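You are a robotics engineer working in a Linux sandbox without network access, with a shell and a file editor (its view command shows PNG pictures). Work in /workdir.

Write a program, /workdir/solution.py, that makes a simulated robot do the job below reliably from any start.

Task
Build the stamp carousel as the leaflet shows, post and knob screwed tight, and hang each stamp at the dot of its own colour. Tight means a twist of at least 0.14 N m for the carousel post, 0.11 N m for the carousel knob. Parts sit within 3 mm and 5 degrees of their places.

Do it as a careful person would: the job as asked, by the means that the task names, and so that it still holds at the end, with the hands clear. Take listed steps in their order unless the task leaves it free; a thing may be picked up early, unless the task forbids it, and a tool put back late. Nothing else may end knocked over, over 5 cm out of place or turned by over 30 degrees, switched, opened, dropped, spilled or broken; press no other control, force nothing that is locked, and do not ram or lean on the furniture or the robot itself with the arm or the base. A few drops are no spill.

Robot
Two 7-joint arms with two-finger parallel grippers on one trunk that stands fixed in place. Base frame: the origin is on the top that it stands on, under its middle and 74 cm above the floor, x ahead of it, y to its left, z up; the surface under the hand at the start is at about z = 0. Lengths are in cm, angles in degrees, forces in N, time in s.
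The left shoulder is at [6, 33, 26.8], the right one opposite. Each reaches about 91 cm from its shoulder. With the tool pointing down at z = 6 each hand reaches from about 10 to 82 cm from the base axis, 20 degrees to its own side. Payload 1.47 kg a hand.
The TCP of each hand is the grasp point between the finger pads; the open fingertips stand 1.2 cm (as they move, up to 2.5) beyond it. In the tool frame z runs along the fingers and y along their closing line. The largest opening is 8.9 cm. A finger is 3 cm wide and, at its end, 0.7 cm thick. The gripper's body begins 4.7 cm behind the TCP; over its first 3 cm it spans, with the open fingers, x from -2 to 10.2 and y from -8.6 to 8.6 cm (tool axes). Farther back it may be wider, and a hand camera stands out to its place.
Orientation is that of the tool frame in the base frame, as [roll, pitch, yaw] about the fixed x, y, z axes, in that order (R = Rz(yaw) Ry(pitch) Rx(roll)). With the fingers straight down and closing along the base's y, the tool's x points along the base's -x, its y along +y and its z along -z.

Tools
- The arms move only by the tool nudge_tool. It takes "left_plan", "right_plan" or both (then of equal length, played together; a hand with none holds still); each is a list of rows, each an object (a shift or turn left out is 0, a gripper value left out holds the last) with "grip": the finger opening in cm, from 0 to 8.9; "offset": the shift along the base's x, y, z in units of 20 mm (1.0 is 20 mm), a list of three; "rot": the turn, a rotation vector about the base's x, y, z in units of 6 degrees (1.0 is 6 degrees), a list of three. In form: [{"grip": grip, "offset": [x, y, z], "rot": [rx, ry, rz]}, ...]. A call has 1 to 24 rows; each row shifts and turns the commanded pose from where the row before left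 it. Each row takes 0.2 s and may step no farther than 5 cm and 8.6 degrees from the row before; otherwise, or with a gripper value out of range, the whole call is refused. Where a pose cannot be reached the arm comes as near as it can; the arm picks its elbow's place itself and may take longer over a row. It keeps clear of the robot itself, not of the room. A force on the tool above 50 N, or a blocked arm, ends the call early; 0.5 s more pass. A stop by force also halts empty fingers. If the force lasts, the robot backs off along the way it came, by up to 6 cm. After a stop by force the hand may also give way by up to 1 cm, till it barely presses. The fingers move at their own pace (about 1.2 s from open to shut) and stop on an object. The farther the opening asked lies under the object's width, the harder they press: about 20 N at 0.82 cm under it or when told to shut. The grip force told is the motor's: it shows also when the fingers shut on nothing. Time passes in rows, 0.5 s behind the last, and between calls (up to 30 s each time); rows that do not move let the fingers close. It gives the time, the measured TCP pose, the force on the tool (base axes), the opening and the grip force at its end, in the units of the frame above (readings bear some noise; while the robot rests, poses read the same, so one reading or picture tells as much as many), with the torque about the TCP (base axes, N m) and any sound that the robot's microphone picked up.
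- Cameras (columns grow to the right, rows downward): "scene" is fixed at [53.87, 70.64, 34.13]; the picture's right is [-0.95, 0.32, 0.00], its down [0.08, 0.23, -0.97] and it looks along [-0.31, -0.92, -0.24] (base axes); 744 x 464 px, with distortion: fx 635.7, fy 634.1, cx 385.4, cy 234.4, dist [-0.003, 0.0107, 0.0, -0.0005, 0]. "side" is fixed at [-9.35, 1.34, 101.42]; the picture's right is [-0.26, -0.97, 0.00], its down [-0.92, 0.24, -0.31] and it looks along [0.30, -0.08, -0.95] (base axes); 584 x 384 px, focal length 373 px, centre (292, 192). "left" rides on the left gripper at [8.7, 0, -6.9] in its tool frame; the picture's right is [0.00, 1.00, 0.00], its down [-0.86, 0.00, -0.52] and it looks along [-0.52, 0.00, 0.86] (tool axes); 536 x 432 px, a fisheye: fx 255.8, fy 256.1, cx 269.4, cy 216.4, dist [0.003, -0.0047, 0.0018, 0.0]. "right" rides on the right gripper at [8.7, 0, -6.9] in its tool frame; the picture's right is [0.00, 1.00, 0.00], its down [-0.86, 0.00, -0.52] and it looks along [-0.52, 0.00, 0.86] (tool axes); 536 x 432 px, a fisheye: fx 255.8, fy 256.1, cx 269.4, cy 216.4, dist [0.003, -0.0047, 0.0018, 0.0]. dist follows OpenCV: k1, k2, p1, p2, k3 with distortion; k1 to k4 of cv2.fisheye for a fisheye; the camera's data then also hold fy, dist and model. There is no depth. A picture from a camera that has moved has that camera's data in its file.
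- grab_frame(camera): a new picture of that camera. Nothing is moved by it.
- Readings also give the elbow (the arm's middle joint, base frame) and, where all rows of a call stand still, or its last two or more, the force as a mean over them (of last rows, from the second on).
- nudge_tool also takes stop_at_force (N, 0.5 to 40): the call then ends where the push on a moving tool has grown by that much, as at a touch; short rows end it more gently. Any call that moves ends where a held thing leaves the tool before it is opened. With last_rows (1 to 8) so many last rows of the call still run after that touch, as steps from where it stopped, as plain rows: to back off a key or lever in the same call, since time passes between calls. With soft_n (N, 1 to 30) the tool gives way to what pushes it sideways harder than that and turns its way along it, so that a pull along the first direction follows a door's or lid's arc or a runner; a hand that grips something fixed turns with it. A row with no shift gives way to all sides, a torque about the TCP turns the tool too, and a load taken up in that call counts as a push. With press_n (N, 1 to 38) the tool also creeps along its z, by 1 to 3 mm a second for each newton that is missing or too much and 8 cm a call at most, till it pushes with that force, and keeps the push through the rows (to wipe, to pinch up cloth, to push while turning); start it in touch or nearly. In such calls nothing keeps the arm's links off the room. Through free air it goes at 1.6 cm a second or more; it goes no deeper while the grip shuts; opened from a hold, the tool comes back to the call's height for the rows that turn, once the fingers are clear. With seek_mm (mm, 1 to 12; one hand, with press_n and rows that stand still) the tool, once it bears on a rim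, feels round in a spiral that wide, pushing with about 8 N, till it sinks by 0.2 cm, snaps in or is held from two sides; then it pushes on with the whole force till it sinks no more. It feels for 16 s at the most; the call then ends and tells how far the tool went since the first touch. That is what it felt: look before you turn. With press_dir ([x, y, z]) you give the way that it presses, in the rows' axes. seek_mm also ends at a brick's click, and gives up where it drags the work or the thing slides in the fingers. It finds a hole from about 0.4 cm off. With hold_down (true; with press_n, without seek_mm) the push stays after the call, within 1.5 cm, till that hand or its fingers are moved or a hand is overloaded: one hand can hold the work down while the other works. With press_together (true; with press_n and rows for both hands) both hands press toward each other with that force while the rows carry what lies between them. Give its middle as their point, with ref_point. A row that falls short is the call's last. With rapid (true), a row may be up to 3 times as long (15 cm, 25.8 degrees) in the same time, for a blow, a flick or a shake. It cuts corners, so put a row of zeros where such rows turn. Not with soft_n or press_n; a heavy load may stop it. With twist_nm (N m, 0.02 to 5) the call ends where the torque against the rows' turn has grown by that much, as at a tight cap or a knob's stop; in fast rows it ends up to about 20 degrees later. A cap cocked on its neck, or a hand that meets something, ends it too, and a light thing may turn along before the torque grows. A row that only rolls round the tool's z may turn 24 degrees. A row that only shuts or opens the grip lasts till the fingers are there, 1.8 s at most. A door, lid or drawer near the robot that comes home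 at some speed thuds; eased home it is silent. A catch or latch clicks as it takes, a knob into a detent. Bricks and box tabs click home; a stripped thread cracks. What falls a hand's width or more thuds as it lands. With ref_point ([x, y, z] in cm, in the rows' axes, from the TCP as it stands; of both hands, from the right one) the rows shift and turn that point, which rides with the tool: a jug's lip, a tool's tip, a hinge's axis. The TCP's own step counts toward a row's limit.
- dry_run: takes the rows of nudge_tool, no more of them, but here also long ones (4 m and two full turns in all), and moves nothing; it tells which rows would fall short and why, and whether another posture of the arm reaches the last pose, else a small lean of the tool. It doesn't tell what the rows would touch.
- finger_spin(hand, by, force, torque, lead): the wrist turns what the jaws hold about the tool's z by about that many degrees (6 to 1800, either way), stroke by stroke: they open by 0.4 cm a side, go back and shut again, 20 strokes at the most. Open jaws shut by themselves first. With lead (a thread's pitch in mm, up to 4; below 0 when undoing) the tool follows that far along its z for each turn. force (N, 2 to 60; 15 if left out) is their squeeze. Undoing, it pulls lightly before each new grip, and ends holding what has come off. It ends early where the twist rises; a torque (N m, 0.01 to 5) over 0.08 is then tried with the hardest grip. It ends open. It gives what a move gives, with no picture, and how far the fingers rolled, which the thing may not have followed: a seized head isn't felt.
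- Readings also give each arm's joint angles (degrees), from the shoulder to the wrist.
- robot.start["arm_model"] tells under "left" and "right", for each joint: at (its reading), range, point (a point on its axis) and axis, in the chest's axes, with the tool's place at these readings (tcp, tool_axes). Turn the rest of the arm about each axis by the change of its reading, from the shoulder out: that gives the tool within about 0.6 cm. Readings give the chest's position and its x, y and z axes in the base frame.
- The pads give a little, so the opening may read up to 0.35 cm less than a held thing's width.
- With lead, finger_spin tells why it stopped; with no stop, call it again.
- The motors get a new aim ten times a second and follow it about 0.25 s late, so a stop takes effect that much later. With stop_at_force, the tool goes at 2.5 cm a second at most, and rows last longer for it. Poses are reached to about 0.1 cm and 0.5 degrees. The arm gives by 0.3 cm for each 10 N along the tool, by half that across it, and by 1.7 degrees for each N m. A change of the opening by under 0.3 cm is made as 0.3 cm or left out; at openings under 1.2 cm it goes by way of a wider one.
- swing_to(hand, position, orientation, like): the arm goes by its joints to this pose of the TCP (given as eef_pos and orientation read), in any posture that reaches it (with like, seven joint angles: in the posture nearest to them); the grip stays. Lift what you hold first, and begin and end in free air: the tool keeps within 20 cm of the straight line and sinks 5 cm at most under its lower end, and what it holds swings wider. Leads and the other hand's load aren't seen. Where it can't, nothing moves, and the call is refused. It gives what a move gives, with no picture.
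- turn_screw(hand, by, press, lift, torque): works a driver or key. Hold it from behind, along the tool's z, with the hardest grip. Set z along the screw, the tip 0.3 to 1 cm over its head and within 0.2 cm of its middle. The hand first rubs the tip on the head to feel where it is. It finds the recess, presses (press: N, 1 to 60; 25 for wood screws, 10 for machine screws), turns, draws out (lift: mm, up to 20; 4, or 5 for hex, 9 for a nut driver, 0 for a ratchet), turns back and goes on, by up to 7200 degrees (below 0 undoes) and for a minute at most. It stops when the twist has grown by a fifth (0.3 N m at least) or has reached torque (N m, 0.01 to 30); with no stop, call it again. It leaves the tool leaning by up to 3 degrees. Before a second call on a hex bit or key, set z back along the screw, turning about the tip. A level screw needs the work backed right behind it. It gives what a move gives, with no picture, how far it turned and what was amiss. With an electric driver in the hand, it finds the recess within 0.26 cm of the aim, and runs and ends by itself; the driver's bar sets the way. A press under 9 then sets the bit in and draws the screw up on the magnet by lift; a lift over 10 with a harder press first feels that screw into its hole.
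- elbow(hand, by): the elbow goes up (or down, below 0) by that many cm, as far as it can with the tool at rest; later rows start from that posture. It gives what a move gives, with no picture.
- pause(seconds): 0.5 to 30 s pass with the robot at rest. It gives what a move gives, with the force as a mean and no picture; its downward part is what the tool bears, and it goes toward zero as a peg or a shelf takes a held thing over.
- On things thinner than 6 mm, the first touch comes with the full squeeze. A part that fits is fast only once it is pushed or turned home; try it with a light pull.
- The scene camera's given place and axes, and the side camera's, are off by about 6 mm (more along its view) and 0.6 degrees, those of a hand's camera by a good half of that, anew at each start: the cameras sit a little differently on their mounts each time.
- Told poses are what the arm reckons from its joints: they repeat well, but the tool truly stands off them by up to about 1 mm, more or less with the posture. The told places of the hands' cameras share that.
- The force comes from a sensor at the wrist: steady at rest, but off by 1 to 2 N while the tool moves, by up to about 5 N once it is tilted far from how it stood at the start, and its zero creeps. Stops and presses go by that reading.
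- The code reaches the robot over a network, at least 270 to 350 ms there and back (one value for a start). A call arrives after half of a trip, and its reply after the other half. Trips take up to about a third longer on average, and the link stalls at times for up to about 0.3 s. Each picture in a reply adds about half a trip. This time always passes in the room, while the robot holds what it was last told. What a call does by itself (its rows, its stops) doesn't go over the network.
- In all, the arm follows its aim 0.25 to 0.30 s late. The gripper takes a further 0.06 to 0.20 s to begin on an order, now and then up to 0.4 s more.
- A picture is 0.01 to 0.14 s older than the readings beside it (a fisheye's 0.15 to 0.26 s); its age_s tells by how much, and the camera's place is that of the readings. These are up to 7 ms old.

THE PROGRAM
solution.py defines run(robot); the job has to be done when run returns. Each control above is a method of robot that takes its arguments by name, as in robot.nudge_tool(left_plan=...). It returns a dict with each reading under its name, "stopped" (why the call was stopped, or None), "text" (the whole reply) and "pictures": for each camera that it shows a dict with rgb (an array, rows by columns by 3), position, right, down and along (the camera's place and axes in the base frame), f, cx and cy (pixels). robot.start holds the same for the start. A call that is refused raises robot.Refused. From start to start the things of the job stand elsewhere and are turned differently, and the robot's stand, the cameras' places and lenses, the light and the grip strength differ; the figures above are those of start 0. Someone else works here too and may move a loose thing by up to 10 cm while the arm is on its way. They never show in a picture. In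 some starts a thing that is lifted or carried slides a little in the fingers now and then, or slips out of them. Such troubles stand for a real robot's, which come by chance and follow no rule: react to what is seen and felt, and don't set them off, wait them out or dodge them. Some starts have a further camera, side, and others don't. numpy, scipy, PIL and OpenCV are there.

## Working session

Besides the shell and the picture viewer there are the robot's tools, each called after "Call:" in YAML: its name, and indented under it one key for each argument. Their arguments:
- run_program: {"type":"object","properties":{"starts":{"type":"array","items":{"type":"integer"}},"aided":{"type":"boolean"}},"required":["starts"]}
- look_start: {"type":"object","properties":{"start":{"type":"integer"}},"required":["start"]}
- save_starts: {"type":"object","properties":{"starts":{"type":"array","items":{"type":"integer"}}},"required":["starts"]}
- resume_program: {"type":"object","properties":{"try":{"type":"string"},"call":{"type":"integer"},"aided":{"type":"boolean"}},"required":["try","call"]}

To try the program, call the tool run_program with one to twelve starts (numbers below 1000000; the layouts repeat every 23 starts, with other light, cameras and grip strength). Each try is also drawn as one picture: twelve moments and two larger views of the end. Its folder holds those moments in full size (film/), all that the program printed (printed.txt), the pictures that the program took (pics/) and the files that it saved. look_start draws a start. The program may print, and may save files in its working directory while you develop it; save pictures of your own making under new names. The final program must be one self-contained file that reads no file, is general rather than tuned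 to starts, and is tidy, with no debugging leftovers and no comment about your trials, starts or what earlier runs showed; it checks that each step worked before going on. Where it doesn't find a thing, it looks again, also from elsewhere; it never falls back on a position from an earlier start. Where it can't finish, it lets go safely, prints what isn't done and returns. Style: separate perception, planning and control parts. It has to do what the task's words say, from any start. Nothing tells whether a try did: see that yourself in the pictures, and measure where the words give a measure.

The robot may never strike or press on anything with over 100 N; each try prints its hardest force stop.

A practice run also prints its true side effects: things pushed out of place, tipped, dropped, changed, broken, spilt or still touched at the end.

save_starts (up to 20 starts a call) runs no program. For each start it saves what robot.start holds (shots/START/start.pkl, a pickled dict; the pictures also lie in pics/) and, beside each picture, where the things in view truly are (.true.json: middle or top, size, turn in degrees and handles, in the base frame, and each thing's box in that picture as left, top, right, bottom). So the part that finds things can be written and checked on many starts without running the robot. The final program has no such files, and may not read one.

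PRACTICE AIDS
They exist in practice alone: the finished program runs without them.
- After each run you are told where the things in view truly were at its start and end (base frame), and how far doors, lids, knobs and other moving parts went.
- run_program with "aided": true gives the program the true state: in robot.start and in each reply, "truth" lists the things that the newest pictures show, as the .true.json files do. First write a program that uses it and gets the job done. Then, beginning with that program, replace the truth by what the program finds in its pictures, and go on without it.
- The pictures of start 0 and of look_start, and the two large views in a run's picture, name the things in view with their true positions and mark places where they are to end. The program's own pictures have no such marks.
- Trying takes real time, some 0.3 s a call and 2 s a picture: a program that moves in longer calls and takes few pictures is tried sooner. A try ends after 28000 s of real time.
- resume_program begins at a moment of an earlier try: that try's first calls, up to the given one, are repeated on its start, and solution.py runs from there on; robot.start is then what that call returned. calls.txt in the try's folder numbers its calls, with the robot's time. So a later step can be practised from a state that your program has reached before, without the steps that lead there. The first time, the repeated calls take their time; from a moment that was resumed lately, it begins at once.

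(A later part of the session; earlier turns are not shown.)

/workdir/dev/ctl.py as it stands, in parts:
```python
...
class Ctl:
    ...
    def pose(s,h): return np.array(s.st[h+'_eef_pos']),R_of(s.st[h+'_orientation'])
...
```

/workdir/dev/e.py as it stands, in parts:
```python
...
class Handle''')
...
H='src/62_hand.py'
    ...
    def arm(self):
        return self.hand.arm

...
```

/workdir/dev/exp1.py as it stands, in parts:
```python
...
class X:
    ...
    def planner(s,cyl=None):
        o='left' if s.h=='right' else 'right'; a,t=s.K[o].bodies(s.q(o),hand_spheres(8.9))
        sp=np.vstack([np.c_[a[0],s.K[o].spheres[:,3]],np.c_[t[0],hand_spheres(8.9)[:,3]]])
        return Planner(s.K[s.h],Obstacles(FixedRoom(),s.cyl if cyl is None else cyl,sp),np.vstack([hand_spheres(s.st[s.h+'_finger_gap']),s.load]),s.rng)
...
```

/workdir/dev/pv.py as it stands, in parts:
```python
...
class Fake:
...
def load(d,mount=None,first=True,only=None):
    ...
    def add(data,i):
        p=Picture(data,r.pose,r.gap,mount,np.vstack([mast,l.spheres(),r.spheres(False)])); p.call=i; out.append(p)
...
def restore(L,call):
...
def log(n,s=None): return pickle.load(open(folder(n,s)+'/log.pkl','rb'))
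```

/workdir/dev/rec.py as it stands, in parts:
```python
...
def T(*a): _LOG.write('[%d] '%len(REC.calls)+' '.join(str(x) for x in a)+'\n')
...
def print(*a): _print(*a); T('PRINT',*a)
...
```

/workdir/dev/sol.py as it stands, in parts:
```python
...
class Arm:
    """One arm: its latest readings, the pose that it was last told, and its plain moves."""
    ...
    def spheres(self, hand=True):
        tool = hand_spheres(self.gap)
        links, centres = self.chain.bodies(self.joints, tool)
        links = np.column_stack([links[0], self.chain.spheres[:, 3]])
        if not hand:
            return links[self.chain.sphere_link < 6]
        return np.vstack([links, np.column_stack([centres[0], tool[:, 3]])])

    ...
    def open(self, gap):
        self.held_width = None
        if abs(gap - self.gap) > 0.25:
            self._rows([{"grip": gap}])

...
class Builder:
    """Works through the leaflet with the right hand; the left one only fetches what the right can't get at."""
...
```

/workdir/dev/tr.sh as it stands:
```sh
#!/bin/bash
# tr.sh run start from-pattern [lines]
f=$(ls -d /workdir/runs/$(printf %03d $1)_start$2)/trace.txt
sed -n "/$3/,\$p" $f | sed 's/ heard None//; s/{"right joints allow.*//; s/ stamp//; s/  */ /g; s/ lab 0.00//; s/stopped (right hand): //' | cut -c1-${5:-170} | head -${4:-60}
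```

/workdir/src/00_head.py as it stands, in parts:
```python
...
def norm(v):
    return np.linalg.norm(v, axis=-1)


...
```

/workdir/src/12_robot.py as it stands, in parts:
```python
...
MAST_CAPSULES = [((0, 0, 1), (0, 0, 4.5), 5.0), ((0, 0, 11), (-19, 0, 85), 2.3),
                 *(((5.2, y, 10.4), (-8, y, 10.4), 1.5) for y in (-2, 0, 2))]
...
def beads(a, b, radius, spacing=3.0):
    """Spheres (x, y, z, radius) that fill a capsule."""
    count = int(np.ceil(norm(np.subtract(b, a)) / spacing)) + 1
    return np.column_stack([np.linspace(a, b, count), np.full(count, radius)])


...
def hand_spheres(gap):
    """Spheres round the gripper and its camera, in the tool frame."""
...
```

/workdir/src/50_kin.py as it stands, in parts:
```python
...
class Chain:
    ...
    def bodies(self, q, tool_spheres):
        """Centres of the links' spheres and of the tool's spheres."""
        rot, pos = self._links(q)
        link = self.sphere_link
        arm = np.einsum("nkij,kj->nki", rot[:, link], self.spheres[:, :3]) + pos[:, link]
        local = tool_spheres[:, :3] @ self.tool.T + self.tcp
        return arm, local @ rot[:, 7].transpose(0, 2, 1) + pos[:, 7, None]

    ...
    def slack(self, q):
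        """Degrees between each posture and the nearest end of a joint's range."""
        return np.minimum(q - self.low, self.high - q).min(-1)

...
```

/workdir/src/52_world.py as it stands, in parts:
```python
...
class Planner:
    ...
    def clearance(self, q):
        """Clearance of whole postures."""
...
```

```bash
cd /workdir && dev/tr.sh 23 0 "hang the teal" 58 140 | grep -v "refit.*True.*sup 0.[6-9].*paint 1"
```

```text
[615] ===== hang the teal cpu 132 clock 1526.1
[620] refit teal True d [ 0.07 -0.03 0. ] yaw 1.4 tilt 0.0 sup 0.51 paint 1.08 lab 1.92
[620] take teal [18.98 -4.34 0. ] y-26.6 t0.0 side 0 lean 0 w 2.2 exit 1
[628] inhand teal d [ 0. 0.05 -0.16] [-0.28 -0.32 1.28] sup 0.63
[628] refit small disc True d [-0.04 -0. 0.03] yaw -1.1 tilt 0.1 sup 0.67 paint 0.47
[632] release teal off [0.06 0.04 0.05] F [-0.2 1.1 -0.6]
[636] refit small disc True d [ 0.01 0.02 -0.01] yaw 0.8 tilt 0.1 sup 0.69 paint 0.77
[636] mounted teal True rel [0.04 0.09 0.01] [ 0.52 0.01 -0.14] sup 0.50 paint 1.08
[636] ===== hang the grey cpu 134 clock 1565.7
[641] refit grey True d [-0.03 -0.04 0. ] yaw 0.0 tilt 0.0 sup 0.50 paint 1.02 lab 0.95
[641] take grey [8.05 1.03 0. ] y-110.6 t0.0 side 135 lean -55 w 2.2 exit 3
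[650] inhand grey d [-0.1 0.03 -0.07] [ 1.02 -0.6 1.12] sup 0.67
[652] ~ nudge_tool stopped in row 21 (right hand): the force on the tool changed by as mu [20.58, 2.3, 7.13] [-1.3, 0.6, 0.7] {}
[652] release grey off [ 0.07 -0.01 0.12] F [-1.3 0.6 0.7]
[653] PRINT Trying to hang the grey: the arm has no free way there.
[657] take grey [20.18 1.83 0. ] y-87.4 t0.0 side 180 lean 0 w 2.2 exit 1
[664] inhand grey d [-0. 0.03 -0.01] [ 0. -1.03 0.35] sup 0.73
[664] refit small disc True d [ 0. -0.1 -0.05] yaw 0.1 tilt 0.2 sup 0.68 paint 0.59
[667] release grey off [-0.07 -0.06 -0.01] F [-0.7 0.7 0.3]
[671] refit small disc True d [-0.02 0.03 0. ] yaw 0.3 tilt 0.7 sup 0.72 paint 0.53
[671] mounted grey True rel [ 0.07 0.05 -0. ] [-0.31 -0.11 -4.66] sup 0.71 paint 0.42
[678] mounted grey True rel [-0.05 0.07 0.02] [-0.23 0.69 0.03] sup 0.61 paint 0.86
[678] ===== hang the brown cpu 137 clock 1650.7
[684] take brown [ 27.64 -40.21 -0. ] y96.0 t0.0 side -15 lean 0 w 2.2 exit 1
[692] inhand brown d [0. 0. 0.03] [ 0.1 -0.24 0.59] sup 0.69
[692] refit small disc True d [-0. -0. -0.06] yaw -90.2 tilt 0.5 sup 0.76 paint 0.70
[696] inhand brown d [-0. 0.02 -0.11] [ 0.04 0.27 -0.43] sup 0.55
[696] refit small disc True d [ 0.05 0.05 -0. ] yaw 0.0 tilt 0.5 sup 0.71 paint 0.70
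[698] ~ nudge_tool stopped in row 6 (right hand): the force on the tool changed by as muc [39.37, -19.26, 20.13] [-0.9, 0.5, -0.4] {}
[699] ~ nudge_tool stopped in row 3 (right hand): the force on the tool changed by as muc [39.31, -19.12, 20.18] [-1.0, 0.2, -0.5] {}
[699] PRINT Trying to hang the brown: the brown stamp met something on its way in.
[705] inhand brown d [-0. 0.01 0.12] [-0.01 4.27 0.82] sup 0.68
[705] refit small disc True d [-0.06 0.03 0.02] yaw 5.0 tilt 0.6 sup 0.77 paint 0.79
[707] ~ nudge_tool stopped in row 6 (right hand): the force on the tool changed by as muc [39.93, -19.1, 20.26] [-1.1, 0.5, -0.9] {}
[708] ~ nudge_tool stopped in row 4 (right hand): the force on the tool changed by as muc [39.9, -18.9, 20.28] [-0.5, 0.1, -0.5] {}
[708] PRINT Trying to hang the brown: the brown stamp met something on its way in.
[714] inhand brown d [-0.01 0.03 -0.09] [-0.17 5.25 -2.86] sup 0.55
[714] refit small disc True d [ 0.02 -0.02 -0.04] yaw 0.5 tilt 1.5 sup 0.63 paint 0.75
[716] ~ nudge_tool stopped in row 6 (right hand): the force on the tool changed by as muc [40.08, -19.01, 20.07] [-0.7, 0.7, -1.2] {}
[717] ~ nudge_tool stopped in row 4 (right hand): the force on the tool changed by as muc [39.97, -18.97, 20.13] [-0.6, -0.2, -0.4] {}
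[717] PRINT Trying to hang the brown: the brown stamp met something on its way in.
[723] inhand brown d [-0.01 -0.02 -0.02] [0.66 5.44 4.61] sup 0.75
[723] refit small disc True d [-0.02 0.02 0.05] yaw 96.5 tilt 0.6 sup 0.81 paint 0.83
[726] inhand brown d [-0.01 -0.01 -0.02] [0.45 1.93 0.89] sup 0.79
[728] ~ nudge_tool stopped in row 19 (right hand): the force on the tool changed by as mu [40.44, -34.32, 6.86] [-0.7, 0.6, -0.5] {}
[728] release brown off [-0.09 0.01 0.1 ] F [-0.7 0.6 -0.5]
[729] PRINT Trying to hang the brown: the arm has no free way there.
[733] take brown [ 39.8 -34.22 -0. ] y1.4 t0.0 side 0 lean 0 w 2.2 exit 1
[742] inhand brown d [ 0. -0.01 -0.03] [0.14 0.37 0.35] sup 0.69
[742] refit small disc True d [-0.03 -0.08 0.01] yaw 0.2 tilt 0.2 sup 0.70 paint 0.76
[746] release brown off [ 0.04 0. -0.06] F [-1.2 0.7 -0.8]
[750] refit small disc True d [ 0.04 -0.06 -0.01] yaw -9.7 tilt 0.4 sup 0.67 paint 0.76
[750] mounted brown True rel [ 0.08 -0.13 -0. ] [ 0.31 -1.34 -1.85] sup 0.68 paint 1.04
[750] ===== hang the pink cpu 142 clock 1786.4
```

```bash
cd /workdir && dev/tr.sh 23 7 "make room" 14 150; echo; dev/tr.sh 23 8 "hang the brown" 14 150;  echo; dev/tr.sh 23 6 "hang the brown" 16 190; grep -n -B3 "was blocked" runs/023_start0/trace.txt | cut -c1-200 | head
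```

```text
[2] ===== make room round the foot cpu 1 clock 0.0
[2] work with right
[2] PRINT Trying to make room round the foot: the arm has no free way there.
[2] work with right
[2] PRINT Trying to make room round the foot: the arm has no free way there.
[2] work with right
[2] PRINT Trying to make room round the foot: the arm has no free way there.
[2] work with right
[2] PRINT Trying to make room round the foot: the arm has no free way there.
[2] work with right
[2] PRINT Trying to make room round the foot: the arm has no free way there.
[2] work with right
[2] PRINT Trying to make room round the foot: the arm has no free way there.
[2] work with right

[1437] ===== hang the brown cpu 579 clock 3368.9
[1440] refit brown True d [0.03 0.01 0. ] yaw 0.5 tilt 0.0 sup 0.82 paint 0.82 lab 8.51
[1440] take brown [ 20.26 -41.56 0. ] y-179.2 t0.0 side 180 lean -20 w 2.2 exit 1
[1448] inhand brown d [-0.01 0.01 -0.03] [ 0.17 -0.13 0.4 ] sup 0.77
[1448] refit small disc True d [-0.04 -0.11 0.04] yaw -0.2 tilt 0.9 sup 0.60 paint 0.93
[1450] ~ nudge_tool stopped in row 6 (right hand): the force on the tool changed by as muc [26.48, -11.55, 20.5] [-0.6, 0.9, -0.8] {}
[1451] ~ nudge_tool stopped in row 3 (right hand): the force on the tool changed by as muc [26.52, -11.56, 20.49] [-1.2, 0.8, -0.5] {}
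[1451] PRINT Trying to hang the brown: the brown stamp met something on its way in.
[1457] inhand brown d [ 0. -0.01 0. ] [ 0.1 -1.54 -0.14] sup 0.73
[1457] refit small disc True d [ 0.03 -0.02 -0.01] yaw -1.6 tilt 0.3 sup 0.62 paint 0.96
[1459] ~ nudge_tool stopped in row 5 (right hand): the force on the tool changed by as muc [26.39, -11.37, 20.6] [-0.5, 0.8, -0.9] {}
[1460] ~ nudge_tool stopped in row 3 (right hand): the force on the tool changed by as muc [26.43, -11.41, 20.58] [-1.3, 0.9, -0.4] {}
[1460] PRINT Trying to hang the brown: the brown stamp met something on its way in.
[1466] inhand brown d [0. 0.02 0.01] [ 0.1 -2.17 0.26] sup 0.72

[1526] ===== hang the brown cpu 588 clock 3211.1
[1531] refit brown True d [-0.09 -0.1 0. ] yaw 0.1 tilt 0.0 sup 0.68 paint 0.87 lab 31.87
[1531] take brown [ 13.73 -27.89 -0. ] y-174.0 t0.0 side -150 lean -55 w 2.2 exit 1
[1535] ~ nudge_tool stopped in row 4 (right hand): the held thing left the tool; the comma [15.02, -27.0, 11.28] [2.5, -0.6, 2.0] {}
[1535] PRINT Trying to hang the brown: the part slipped out of the fingers.
[1565] stock: missing ['teal', 'brown stamp'] lying [] changed [] leaflet 51.7
[1592] stock: missing ['teal', 'brown stamp'] lying [] changed [] leaflet 51.7
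[1625] stock: missing ['teal', 'brown stamp'] lying [] changed [] leaflet 51.7
[1653] stock: missing ['teal', 'brown stamp'] lying [] changed [] leaflet 51.7
[1653] PRINT Trying to hang the brown: the brown stamp is nowhere to be seen.
[1680] stock: missing ['teal', 'brown stamp'] lying [] changed [] leaflet 51.7
[1707] stock: missing ['teal', 'brown stamp'] lying [] changed [] leaflet 51.7
[1738] stock: missing ['teal', 'brown stamp'] lying [] changed [] leaflet 51.7
[1767] stock: missing ['teal', 'brown stamp'] lying [] changed [] leaflet 51.7
[1767] PRINT Trying to hang the brown: the brown stamp is nowhere to be seen.
[1794] stock: missing ['teal', 'brown stamp'] lying [] changed [] leaflet 51.7
556-[4463] REFUSED swing_to it found no way there; nothing moved
557-[4465] REFUSED swing_to it found no way there; nothing moved
558-[4466] REFUSED swing_to it found no way there; nothing moved
559:[4471]   ~ swing_to  stopped (right hand): the arm was blocked (upper arm on something outs heard None [28.14, 9.39, 46.65] [0.7, 2.7, 3.4] {'the right upper arm leant on something, up to 74 N': '
560:[4471] PRINT Trying to hang the teal stamp: a swing ended early: stopped (right hand): the arm was blocked (upper arm on something outside); the commanded pose is now the measured one.
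```

```bash
cd /workdir/dev; python3 - <<'EOF'
from pv import *
L=log(23,0)
for i,(n,k,c) in enumerate(L['calls'],1):
    if 4460<=i<=4473 and n=='swing_to': print(i,np.array(k['position']).round(),np.array(k['like']).round(),c.get('refused') or (c['right_joint angles'],c['right_elbow'],[a for a in c if 'leant' in a]))
print('leans',[(i,[a for a in c if 'leant' in a]) for i,(n,k,c) in enumerate(L['calls'],1) if any('leant' in a for a in c)])
b=restore(L,4471); print(b.bench.room, b.hand.planner().clearance(b.arm.joints))
for s in (0,4,6,7,8):
    L=log(23,s); C=L['calls']
    for i,(n,k,c) in enumerate(C,1):
        if 'left the tool' in (c.get('stopped') or '') or 'thud' in str(c.get('heard')):
            p=next(x for _,_,x in C[i-2::-1] if 'right_eef_pos' in x); sh=next(x for _,kk,x in C[i-2::-1] if kk.get('right_plan')==[{'grip':0.0}])
            print(s,i,n,p['right_eef_pos'],'->',c['right_eef_pos'],np.array(k.get('position',0)),'dt %.1f'%(c['clock']-p['clock']),'held %.1f'%(c['clock']-sh['clock']),c['right_finger_gap'],c.get('heard'),(c.get('stopped') or '')[20:60])
L=log(23,7); b=Builder(Fake(L['start'])); H=b.left; pl=H.planner(); print(H.arm.pose.pos,H.arm.joints,pl.clearance(H.arm.joints),b.right.arm.pose.pos)
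S=H.arm.spheres(); o=pl.obstacles
for f in (o.to_room,o.to_robot,o.to_things): print((f(S[12:,:3])-S[12:,3]).min())
EOF
```

```text
4460 [ 18. -34.  22.] [ -26.  -67.   -4.  163.   10.   99. -137.] it found no way there; nothing moved
4461 [ 18. -34.  22.] [ -24.  -67.   -5.  163.    9.   98. -136.] it found no way there; nothing moved
4462 [ 19. -33.  22.] [ -23.  -67.   -2.  163.   11.   97. -132.] ([-22.5, -66.8, -2.0, 162.8, 11.0, 97.0, -131.2], [-17.0, -23.69, 43.2], [])
4463 [ 18. -34.  22.] [ -24.  -67.   -5.  163.    9.   98. -136.] it found no way there; nothing moved
4464 [ 18. -34.  22.] [ -23.  -67.   -4.  163.   10.   98. -133.] ([-22.9, -67.4, -4.0, 163.2, 9.8, 97.7, -132.7], [-17.22, -23.6, 42.89], [])
4465 [ 18. -34.  22.] [ -24.  -67.   -5.  163.    9.   98. -136.] it found no way there; nothing moved
4466 [ 18. -34.  22.] [ -24.  -67.   -5.  163.    9.   98. -134.] it found no way there; nothing moved
4467 [52.  9. 25.] [ 43.  15. -10. 105.  56.  47.  25.] ([39.2, 15.1, -6.0, 105.5, 54.0, 46.5, 26.3], [16.2, -25.42, 53.7], [])
4468 [ 20. -16.  38.] [ 129.   -9. -120.  131.   48.  140.   72.] ([123.4, -10.8, -114.0, 131.8, 47.7, 138.4, 73.8], [14.2, -36.71, 55.2], [])
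4469 [18.  3. 26.] [138. -26. -98. 134.  50.  83.  22.] ([138.3, -25.8, -98.7, 134.3, 50.3, 83.4, 22.1], [19.5, -38.1, 52.82], [])
4470 [17. 17. 29.] [147. -43. -77. 137.  53.  27. -27.] ([146.7, -42.2, -77.0, 136.9, 53.7, 27.7, -27.9], [24.48, -38.99, 49.31], [])
4471 [30.  1. 52.] [ 165.  -77.  -33.  143.   58.  -86. -126.] ([127.3, -49.5, -37.8, 145.2, 59.6, -32.4, -81.9], [20.4, -46.6, 49.0], ['the right upper arm leant on something, up to 74 N'])
4472 [32. 16. 43.] [  87.   -6.  -36.  140.  -30.  -42. -110.] ([123.3, 59.9, -109.5, 129.3, -39.4, -80.7, -42.1], [-3.28, -9.82, 42.98], [])
4473 [28. -4. 27.] [ 44. -25.   7. 135.   7.  65. -43.] ([43.4, -24.7, 6.9, 135.4, 6.7, 65.5, -42.8], [0.1, -37.72, 55.61], [])
leans [(4471, ['the right upper arm leant on something, up to 74 N'])]
Room(walls=(Line(point=array([ 25.  , -52.25,   0.  ]), facing=np.float64(92.0)),), leaflet=Line(point=array([ 53.73, -15.22,   0.  ]), facing=np.float64(180.0))) [-0.76]
0 160 swing_to [18.05, 9.75, 15.43] -> [26.85, 5.74, 19.84] [ 40.99 -22.17  35.81] dt 2.0 held 6.0 0.0 thud : the held thing left the tool; the comm
0 267 nudge_tool [15.63, 9.8, 3.07] -> [15.64, 9.75, 6.65] 0 dt 2.2 held 2.2 0.0 None ght hand): the held thing left the tool;
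0 764 swing_to [53.24, -34.88, 34.1] -> [52.79, -35.45, 35.07] [ 29.55 -18.01  24.25] dt 1.6 held 11.7 0.0 thud : the held thing left the tool; the comm
4 285 swing_to [28.9, -44.04, 15.42] -> [33.13, -39.47, 15.7] [ 37.46 -31.1   15.98] dt 2.8 held 6.8 0.0 None : the held thing left the tool; the comm
4 509 nudge_tool [43.64, -36.86, 3.08] -> [43.62, -36.89, 9.73] 0 dt 3.4 held 3.4 0.0 None ght hand): the held thing left the tool;
6 1535 nudge_tool [15.04, -27.0, 7.69] -> [15.02, -27.0, 11.28] 0 dt 2.1 held 2.1 0.0 None ght hand): the held thing left the tool;
[45.43 -8.92 26.96] [  42.2   19.8    5.7   84.6   -2.    75.6 -132. ] [2.6] [ 36.71 -50.18  34.79]
10.112202976995215
20.157545582274587
5.605159235208495
```

```bash
cd /workdir/dev; python3 - <<'EOF'
from pv import *
rows=[]; n_=0
for d in sorted(glob.glob('/workdir/runs/02[0-9]*')):
    L=pickle.load(open(d+'/log.pkl','rb')); q=None
    for i,(n,k,c) in enumerate(L['calls'],1):
        if n=='swing_to' and k['hand']=='right' and 'refused' not in c and not c.get('stopped'):
            n_+=1; e=np.array(c['right_joint angles'])-k['like']
            rows.append((np.abs(e).max(),d[-10:],i,q,np.array(k['like']),np.array(c['right_joint angles'])))
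        if 'right_joint angles' in c: q=np.array(c['right_joint angles'])
E=np.array([r[0] for r in rows]); print(n_,[(t,(E>t).sum()) for t in (2,5,10,15,25,50)])
print(np.array(L['start']['arm_model']['right']['range']).T)
seen=[]
for r in sorted(rows,key=lambda r:-r[0]):
    if r[0]>12 and not any(np.abs(r[4]-s).max()<12 for s in seen) and len(seen)<22: seen.append(r[4]); print(r[1],r[2],r[3].round().astype(int),r[4].round().astype(int),r[5].round().astype(int))
EOF
```

```text
7169 [(2, np.int64(2056)), (5, np.int64(281)), (10, np.int64(45)), (15, np.int64(31)), (25, np.int64(24)), (50, np.int64(7))]
[[-175. -116. -175.   -3. -175.  -95. -175.]
 [ 175.  118.  175.  181.  175.  178.  175.]]
023_start6 4102 [ 12 -48  51 145  41  71 -52] [  4  -7  47 147  17 -66  39] [  19  -30   25  140 -166   36 -136]
023_start0 5060 [ 16 -34   1 154 -10  11 -55] [ 54   0   6 145 -28 -76  22] [  56  -28   10  145  152   52 -145]
023_start8 1528 [ 42   8  28 129 -26  42  89] [  3 -63  19 144 -68  58  11] [  50  -24    0  126   91  -94 -148]
023_start6 4123 [ 141   60 -126  155  -42  -54   45] [ 158   78 -118  165   68  -34   89] [ 45 -25  16 157  63 -94  56]
023_start0 2174 [114  30 -92 125 -52  -3  56] [ 113   61 -126  138  -12  -17   27] [  49  -30  -21  130 -118   55   79]
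023_start6 1038 [ 21 -20  27 132   2  -6 -12] [ 28   5   4 119 -34 -80  26] [ 99  18 -78 117 -26 -88  43]
023_start0 4472 [127 -50 -38 145  60 -32 -82] [  87   -6  -36  140  -30  -42 -110] [ 123   60 -110  129  -39  -81  -42]
023_start0 2211 [ 20 -45  29 136 115 -15 120] [ 14 -62  51 144 160  81 132] [ 63 -34  19 140 146  61  98]
023_start0 151 [   2   -3    3  138   39   69 -137] [  42   -1  -43  109  -26   75 -103] [  -2   -1    1  109  -25   74 -103]
023_start7 523 [ 84 -20 -51 138  80 -79  20] [ 87   2 -80 138   7 -81 -25] [109 -37 -81 137   0 -84 -69]
023_start6 2076 [ 76  -5   2 130 -16   2   3] [ 85   0 -63 128  13  29 -17] [ 46   0 -23 128  12  29 -17]
023_start6 3323 [ 14  -1  13 146   4  94  89] [ 58   1 -13 133 -51  56 107] [ 23   1  22 133 -52  56 107]
023_start0 2172 [  64    0  -50  124 -115  -24  -70] [115  -1 -58 110 -96  12  88] [ 80   0 -24 110 -96  12  89]
023_start6 3325 [  88    2  -25  121 -108   19  125] [ 98   0 -74 113 -96  -9 137] [ 63   0 -40 114 -94 -10 135]
023_start0 4247 [  2 -38  38 133  60  49 -55] [-27 -71  46 147   2  33 -15] [-10 -57  36 146 -32  38  10]
023_start7 531 [ 105  -14  -81  130  -90   -8 -115] [123 -61 -52 114 -82  26 -98] [ 105  -44  -51  118  -50    7 -116]
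023_start8 2272 [   6  -37  -16  154  164  -60 -109] [  -9  -76   57  153  131  -61 -108] [ 20 -44  48 157 113 -92 -85]
023_start0 152 [  -2   -1    1  109  -25   74 -103] [ 48   1 -11 120 -14  60 -66] [ 17   1  20 120 -15  60 -65]
023_start6 208 [ -54  -46   47  107 -131  -37  -52] [ -80  -65   43  105 -142  -43  -91] [ -71  -55   52  102 -170  -38  -67]
023_start0 4342 [-26 -28  15 145   2  62  97] [-16 -65  54 138  28  21  35] [ -8 -57  49 140   0  18  56]
023_start0 2323 [  51   25  -40  119 -121  132   -8] [  70   48  -69  112 -133  143   35] [  59   34  -54  114 -160  152   18]
023_start8 368 [-35 -47  55 152  41  66  72] [ -9 -64  43 137 -11  30 -32] [  4 -54  37 135 -37  36 -13]
```

```bash
cd /workdir/dev; cat > t_sw2.py <<'EOF'
from pv import *
rows=[]; meta=[]
for d in sorted(glob.glob('/workdir/runs/0[2-9][0-9]*')):
    L=pickle.load(open(d+'/log.pkl','rb')); A=Arm(Fake(L['start']),'right'); O=Arm(Fake(L['start']),'left'); K=A.chain; link=K.sphere_link; R=K.spheres[:,3]; seen=set()
    for i,(n,k,c) in enumerate(L['calls'],1):
        if n=='swing_to' and k['hand']=='right' and 'left the' not in (c.get('stopped') or ''):
            a,b=A.joints,np.array(k['like']); key=tuple((np.r_[a,b]/8).round())
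            bad=2 if 'refused' in c else 0
            if not bad:
                got=np.array(c['right_joint angles']); T=hand_spheres(4)
                bad=int(norm(K.bodies(got,T)[0]-K.bodies(b,T)[0]).max()>3)
            if bad or key not in seen:
                seen.add(key); Q=np.linspace(a,b,16); T=hand_spheres(A.gap); arm,tool=K.bodies(Q,T)
                def D(p,r,q,s): return (norm(p[:,:,None]-q[:,None])-r[:,None]-s).min()
                g=lambda m:(arm[:,m],R[m]); F=np.vstack([beads(*c_,2.0) for c_ in MAST_CAPSULES]); S=O.spheres()
                P=np.array([K.pose(q).pos for q in Q]); e=P[-1]-P[0]; t=((P-P[0])@e/(e@e+1e-9)).clip(0,1)
                rows.append([bad,D(*g(link<=2),tool,T[:,3]),D(*g((link>2)&(link<=4)),tool,T[:,3]),D(*g(link<=2),*g(link>=5)),D(*g(link<=1),*g(link==4)),D(*g(link>=2),F[None,:,:3],F[:,3]),D(tool,T[:,3],F[None,:,:3],F[:,3]),D(*g(link>=2),S[None,:,:3],S[:,3]),
                  20-norm(P-P[0]-t[:,None]*e).max(),5-(min(P[0,2],P[-1,2])-P[:,2].min()),K.slack(b),abs(b[5]),abs(b[1]),181-Q[:,3].max()]); meta.append((d[-10:],i,b))
        if 'right_joint angles' in c: A.reading=O.reading=c
X=np.array(rows); pickle.dump((X,meta),open('/tmp/sw.pkl','wb'))
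np.set_printoptions(precision=1)
print('bad h-02 h-34 56-02 4-01 mast h-mast other bow sag slack j6 j2 j4'); G=X[X[:,0]==0]; print(len(G))
for p in (0,.2,1,5): print(p,np.percentile(G,p,axis=0))
last=None; k=0
for x,m in zip(X,meta):
    if x[0] and not (last and last[0]==m[0] and m[1]-last[1]<6 and x[0]==2):
        k+=1
        if x[0]==1 or k%4==0: print(m[0],m[1],x)
    if x[0]: last=m
print(k)
EOF
python3 t_sw2.py
```

```text
bad h-02 h-34 56-02 4-01 mast h-mast other bow sag slack j6 j2 j4
5104
0 [  0.    1.1   3.5   2.5   8.    2.2   2.2   2.2  -9.2 -14.9 -13.    0.    0.    7.3]
0.2 [ 0.   2.   4.   3.7 10.2  3.4  3.3  5.   7.7  2.4  3.1  0.6  0.1  9.3]
1 [ 0.   2.6  5.9  5.5 11.4  4.9  5.6  7.2  9.   3.5  7.5  3.1  0.7 12.6]
5 [ 0.   3.3  9.8  7.4 13.9  7.1  9.2 10.5 11.8  4.8 13.8 17.8  2.7 17.4]
021_start2 280 [ 2.   3.2 11.5  5.1 19.7 15.6  9.8 25.2 10.1  5.  41.1  9.2 30.6 29.4]
021_start2 533 [  1.    2.1  14.5   7.6  13.5   8.6  23.1  33.6  12.2   5.  -26.7  62.8 110.7  14.7]
021_start3 300 [ 2.   5.4 11.1  7.9 15.5 20.2 37.8 42.6 10.2  5.  26.3  4.2 24.4 27.5]
022_start1 143 [ 2.   2.8  8.   9.9 22.1 10.1 10.7 24.8 13.5  4.9 51.6 11.6 19.  42.5]
022_start3 162 [ 2.   2.9 11.3  5.5 14.4 20.8 32.1 43.8 11.   4.9 29.9  3.4 26.2 23.1]
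022_start4 33 [ 1.   9.9  7.4 14.  18.4 22.4 20.6 34.4 10.8  4.8 18.6 76.4 55.2 37.1]
022_start4 165 [ 2.   1.4  7.5  8.6 22.  14.  24.4 38.5 19.4  5.  25.1 56.6 28.7 38.7]
023_start0 151 [ 1.  23.9 17.  16.4 21.2 20.2 31.2 41.1 17.6  5.  71.9 74.5  1.1 42.9]
023_start0 152 [ 1.  34.2 17.  20.  21.3 20.2 35.6 38.6 16.4  5.  60.8 59.9  1.3 60.8]
023_start0 592 [ 2.   4.3 10.6  8.5 21.6  8.9  8.9 25.6  8.5  4.9 39.2  9.9 44.8 34.4]
023_start0 997 [ 1.   5.3 15.8  7.4 15.1  5.1 14.4 27.1 11.4  5.  21.8 75.6 62.2 18.1]
023_start0 1006 [ 1.  19.8 17.  14.3 21.3  4.1  9.9 28.5 12.1  5.   9.  24.2 75.  37.1]
023_start0 1007 [ 1.  24.6 19.1 10.8 21.2  5.2 10.  28.6 15.1  5.  19.1 46.4 64.9 34.7]
023_start0 1122 [ 1.   5.2 15.7  7.4 15.2  6.1  7.  22.2 10.   5.  26.6 59.4 57.4 18.3]
023_start0 1486 [ 1.   5.1 15.7  7.3 15.2 11.8 15.9 31.2 12.5  5.  11.6 27.4 72.4 18.3]
023_start0 2155 [ 2.   2.4 14.6  9.4 13.7 13.9 10.6 26.4 13.6  5.  16.7 98.8 67.3 17.7]
023_start0 2172 [ 1.  31.3 16.3 19.9 21.3 22.9 33.8 22.9 16.2  5.  60.4 11.9  0.7 56.8]
023_start0 2174 [ 1.  37.7 17.2 16.9 20.5  4.9 43.4 23.2 14.4  5.  23.4 16.8 60.6 42.5]
023_start0 2211 [ 1.  28.3 16.6 10.7 21.7  4.7  4.2 18.  10.9  4.2 14.5 81.3 62.4 37.2]
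023_start0 2301 [ 2.   2.5 14.6  9.3 13.7 13.9 10.6 26.4 13.6  5.  16.6 98.6 67.4 17.7]
023_start0 2323 [  1.   31.    6.3  20.6  21.1  16.8  54.8  30.8  18.8   5.   34.7 143.3  48.   62.1]
023_start0 2623 [ 1.  20.8 10.6 12.9 21.6 12.3 26.7 29.8 10.6  5.  21.3 60.4 54.8 40.7]
023_start0 2711 [ 2.   2.5 14.6  9.2 13.6 13.6 10.7 26.3 13.7  5.  16.4 98.3 67.6 17.6]
023_start0 3115 [ 2.   2.6 14.6  9.1 13.6 13.6 10.7 26.3 13.8  5.  16.5 98.5 67.5 17.7]
023_start0 3796 [ 2.   2.4 13.5 10.1 13.7 13.9 31.  36.8 19.9  5.  16.7 98.8 67.3 17.7]
023_start0 4247 [ 1.  23.3 18.9 10.8 20.9  6.2 30.4 29.6 16.7  4.7 13.2 32.7 70.8 33.5]
023_start0 4342 [ 1.  19.8 18.  12.4 20.9  6.  29.7 24.5 11.4  5.  18.8 20.6 65.2 36. ]
023_start0 4471 [ 1.  25.8  5.3 15.2 19.7 15.7 20.1 20.8 11.3  5.   7.3 86.4 76.7 38.1]
023_start0 4472 [ 1.  30.7 13.9 14.6 18.8 19.1 25.9 26.8 12.   5.  40.7 42.1  6.4 35.8]
023_start0 4645 [ 2.   2.4 14.6  9.1 13.7 13.5 10.6 26.1 13.7  5.  16.7 98.8 67.3 17.7]
023_start0 4660 [  1.    3.4  13.   10.2  13.6   6.   29.7  27.9  13.    5.   24.9 108.2  59.1  17.4]
023_start0 4792 [ 1.   3.   9.5  8.8 17.  14.7 28.  39.  18.3  5.  15.  66.2 40.2 28.9]
023_start0 5046 [ 2.   2.5 14.6  9.8 13.7 14.4 10.7 26.1 13.5  5.  16.6 98.6 67.4 17.7]
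023_start0 5060 [ 1.  28.4  7.8 13.3 17.3 18.6 20.  22.7  9.6  5.  19.  76.   0.3 27.2]
023_start0 5077 [  1.   28.8  11.   13.6  14.7   8.6  37.4  31.1  19.1   5.   25.8 119.4  32.7  27.2]
023_start0 5201 [ 2.   2.5 14.6  9.8 13.6 14.4 10.7 26.  13.5  5.  16.5 98.4 67.5 17.6]
023_start0 5620 [ 1.   2.7  8.5  8.4 16.2  9.9 28.  30.  13.2  5.  22.2 71.  46.4 27.5]
023_start0 5779 [ 1.   5.1 15.7  7.3 15.3 14.2 12.6 28.6 14.4  5.  17.8 35.7 66.2 18.4]
023_start4 172 [ 2.  24.3  9.1 15.7 21.2 20.6 42.7 43.4 15.8  5.  43.1  0.7 29.7 41. ]
023_start6 206 [ 2.  26.8 13.8 21.2 21.7  7.4 32.9 25.2 15.7  5.  19.4 42.9 64.6 71.6]
023_start6 208 [ 1.  26.8 13.8 21.9 21.7  7.4 42.5 25.2 19.   5.  19.4 42.9 64.6 73.8]
023_start6 754 [ 2.  36.9 18.2 22.1 21.6 17.5 19.9  7.4 19.1  4.9 68.3 57.9 15.7 75.9]
023_start6 1038 [ 1.  32.5  7.  17.2 21.4 20.3 35.7 33.7 15.3  5.  15.1 79.9  5.  48.7]
023_start6 1154 [ 2.  37.1 18.1 22.1 21.6 17.4 19.9  7.3 19.1  4.9 68.6 57.8 15.4 75.9]
023_start6 1210 [ 1.   2.9 14.7  8.8 14.8  8.8 18.3 32.8 17.4  5.  11.6 94.6 72.4 17.9]
023_start6 2076 [ 1.  35.8 18.9 18.4 21.2 12.2 19.1 12.1 12.5  5.  53.2 29.3  0.2 50.8]
023_start6 2199 [ 1.  41.9 19.1 20.3 21.2  4.8 31.6 14.7 13.   5.  19.8 28.1 56.2 62.6]
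023_start6 2210 [ 1.  10.7 18.  12.3 14.2  8.7 34.4 33.4 12.1  5.  17.4 69.8 65.7 24.2]
023_start6 2500 [ 1.  28.8 15.  19.1 21.9  5.7 41.6 27.3 16.2  5.  35.  17.5 49.  51.8]
023_start6 2991 [ 2.  37.2 18.2 22.1 21.6 17.3 19.9  7.  19.1  4.9 68.8 57.8 15.2 75.8]
023_start6 3323 [ 1.   5.7 14.8 15.1 20.3 20.2 22.  30.5 13.2  3.1 47.8 55.8  0.7 35.2]
023_start6 3325 [ 1.  40.5 17.8 20.4 21.2 18.7 27.1 16.1 17.8  5.  37.6  8.9  0.  60.3]
023_start6 3326 [ 1.   3.3 10.4  8.  16.1 10.7 30.  34.8  4.5 -0.4  7.1 63.1 44.3 27.7]
023_start6 3684 [ 2.  38.  18.2 22.1 21.5 16.8 19.9  6.8 19.1  4.9 69.8 57.5 14.2 75.8]
023_start6 4102 [ 1.  16.3  9.7 10.4 21.2 11.4 10.1 22.7 11.   5.  29.3 65.7  7.5 34.3]
023_start6 4111 [  1.   26.5  12.2  14.2  15.2  23.9  44.   40.4  19.8   5.   28.7 109.2   1.7  28.7]
023_start6 4123 [ 1.  20.4 11.9  5.7 10.6  5.4 29.8 29.2 12.5  5.   6.2 33.9 77.8 16.3]
023_start6 4367 [ 2.  36.4 18.1 22.2 21.7 18.  19.9  6.7 19.1  4.8 67.2 58.2 16.8 76. ]
023_start6 4425 [ 1.   3.3 10.2  7.9 15.9  9.8 25.5 33.6 18.9  4.5 10.3 64.2 46.  27.4]
023_start6 4786 [ 1.   5.6  7.1 11.9 18.4  7.7 20.9 30.1 13.8  1.9 16.7 78.3 53.2 34.8]
023_start6 4787 [ 1.   3.1  6.7  7.7 15.3  7.4 30.  28.2 19.8  5.  21.  68.8 52.5 26.1]
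023_start6 5344 [ 1.   5.   9.   9.7 17.1 12.5 23.6 35.2 16.6  2.1 23.7 68.6 43.7 30.4]
023_start7 341 [ 2.   9.3  3.6 16.7 21.  22.9 27.9 45.4 13.9  3.6 45.9 21.  29.1 45.9]
023_start7 403 [ 1.   8.3  6.7 13.6 18.8 21.4 20.7 36.2 18.   5.  15.1 79.9 54.  37.3]
023_start7 523 [ 1.  25.1  6.6 16.2 20.3 25.2 49.5 45.8 15.3  5.  13.6 81.4  2.4 43.5]
023_start7 531 [ 1.  33.8 17.8 19.  20.7 27.8 38.2 42.5 13.9  5.  23.3 26.2 60.7 51.3]
023_start7 628 [ 2.   4.  10.2  5.4 18.3 12.8 11.8 32.4  8.1  5.  27.   8.7 50.  27. ]
023_start8 368 [ 1.  14.6 17.8  8.  19.5  9.4 28.8 31.1 13.2  5.  19.6 29.8 64.4 28.9]
023_start8 1528 [ 1.  28.1 18.9 15.7 21.3 16.8 15.3 12.6  7.2  5.  21.3 58.4 62.7 37.4]
023_start8 2015 [ 1.   4.8 15.9  7.6 14.1  5.4 10.6 19.2 14.9  5.  32.3 58.5 51.7 15.8]
023_start8 2263 [  2.   18.8   7.7   5.5  12.9  13.4   6.6  26.    8.9   5.   13.4 131.7  33.5  13.4]
023_start8 2272 [ 1.   4.  10.6  7.1 16.6  7.3 25.7 28.9 13.5  5.   8.4 60.7 75.6 27.3]
138
```

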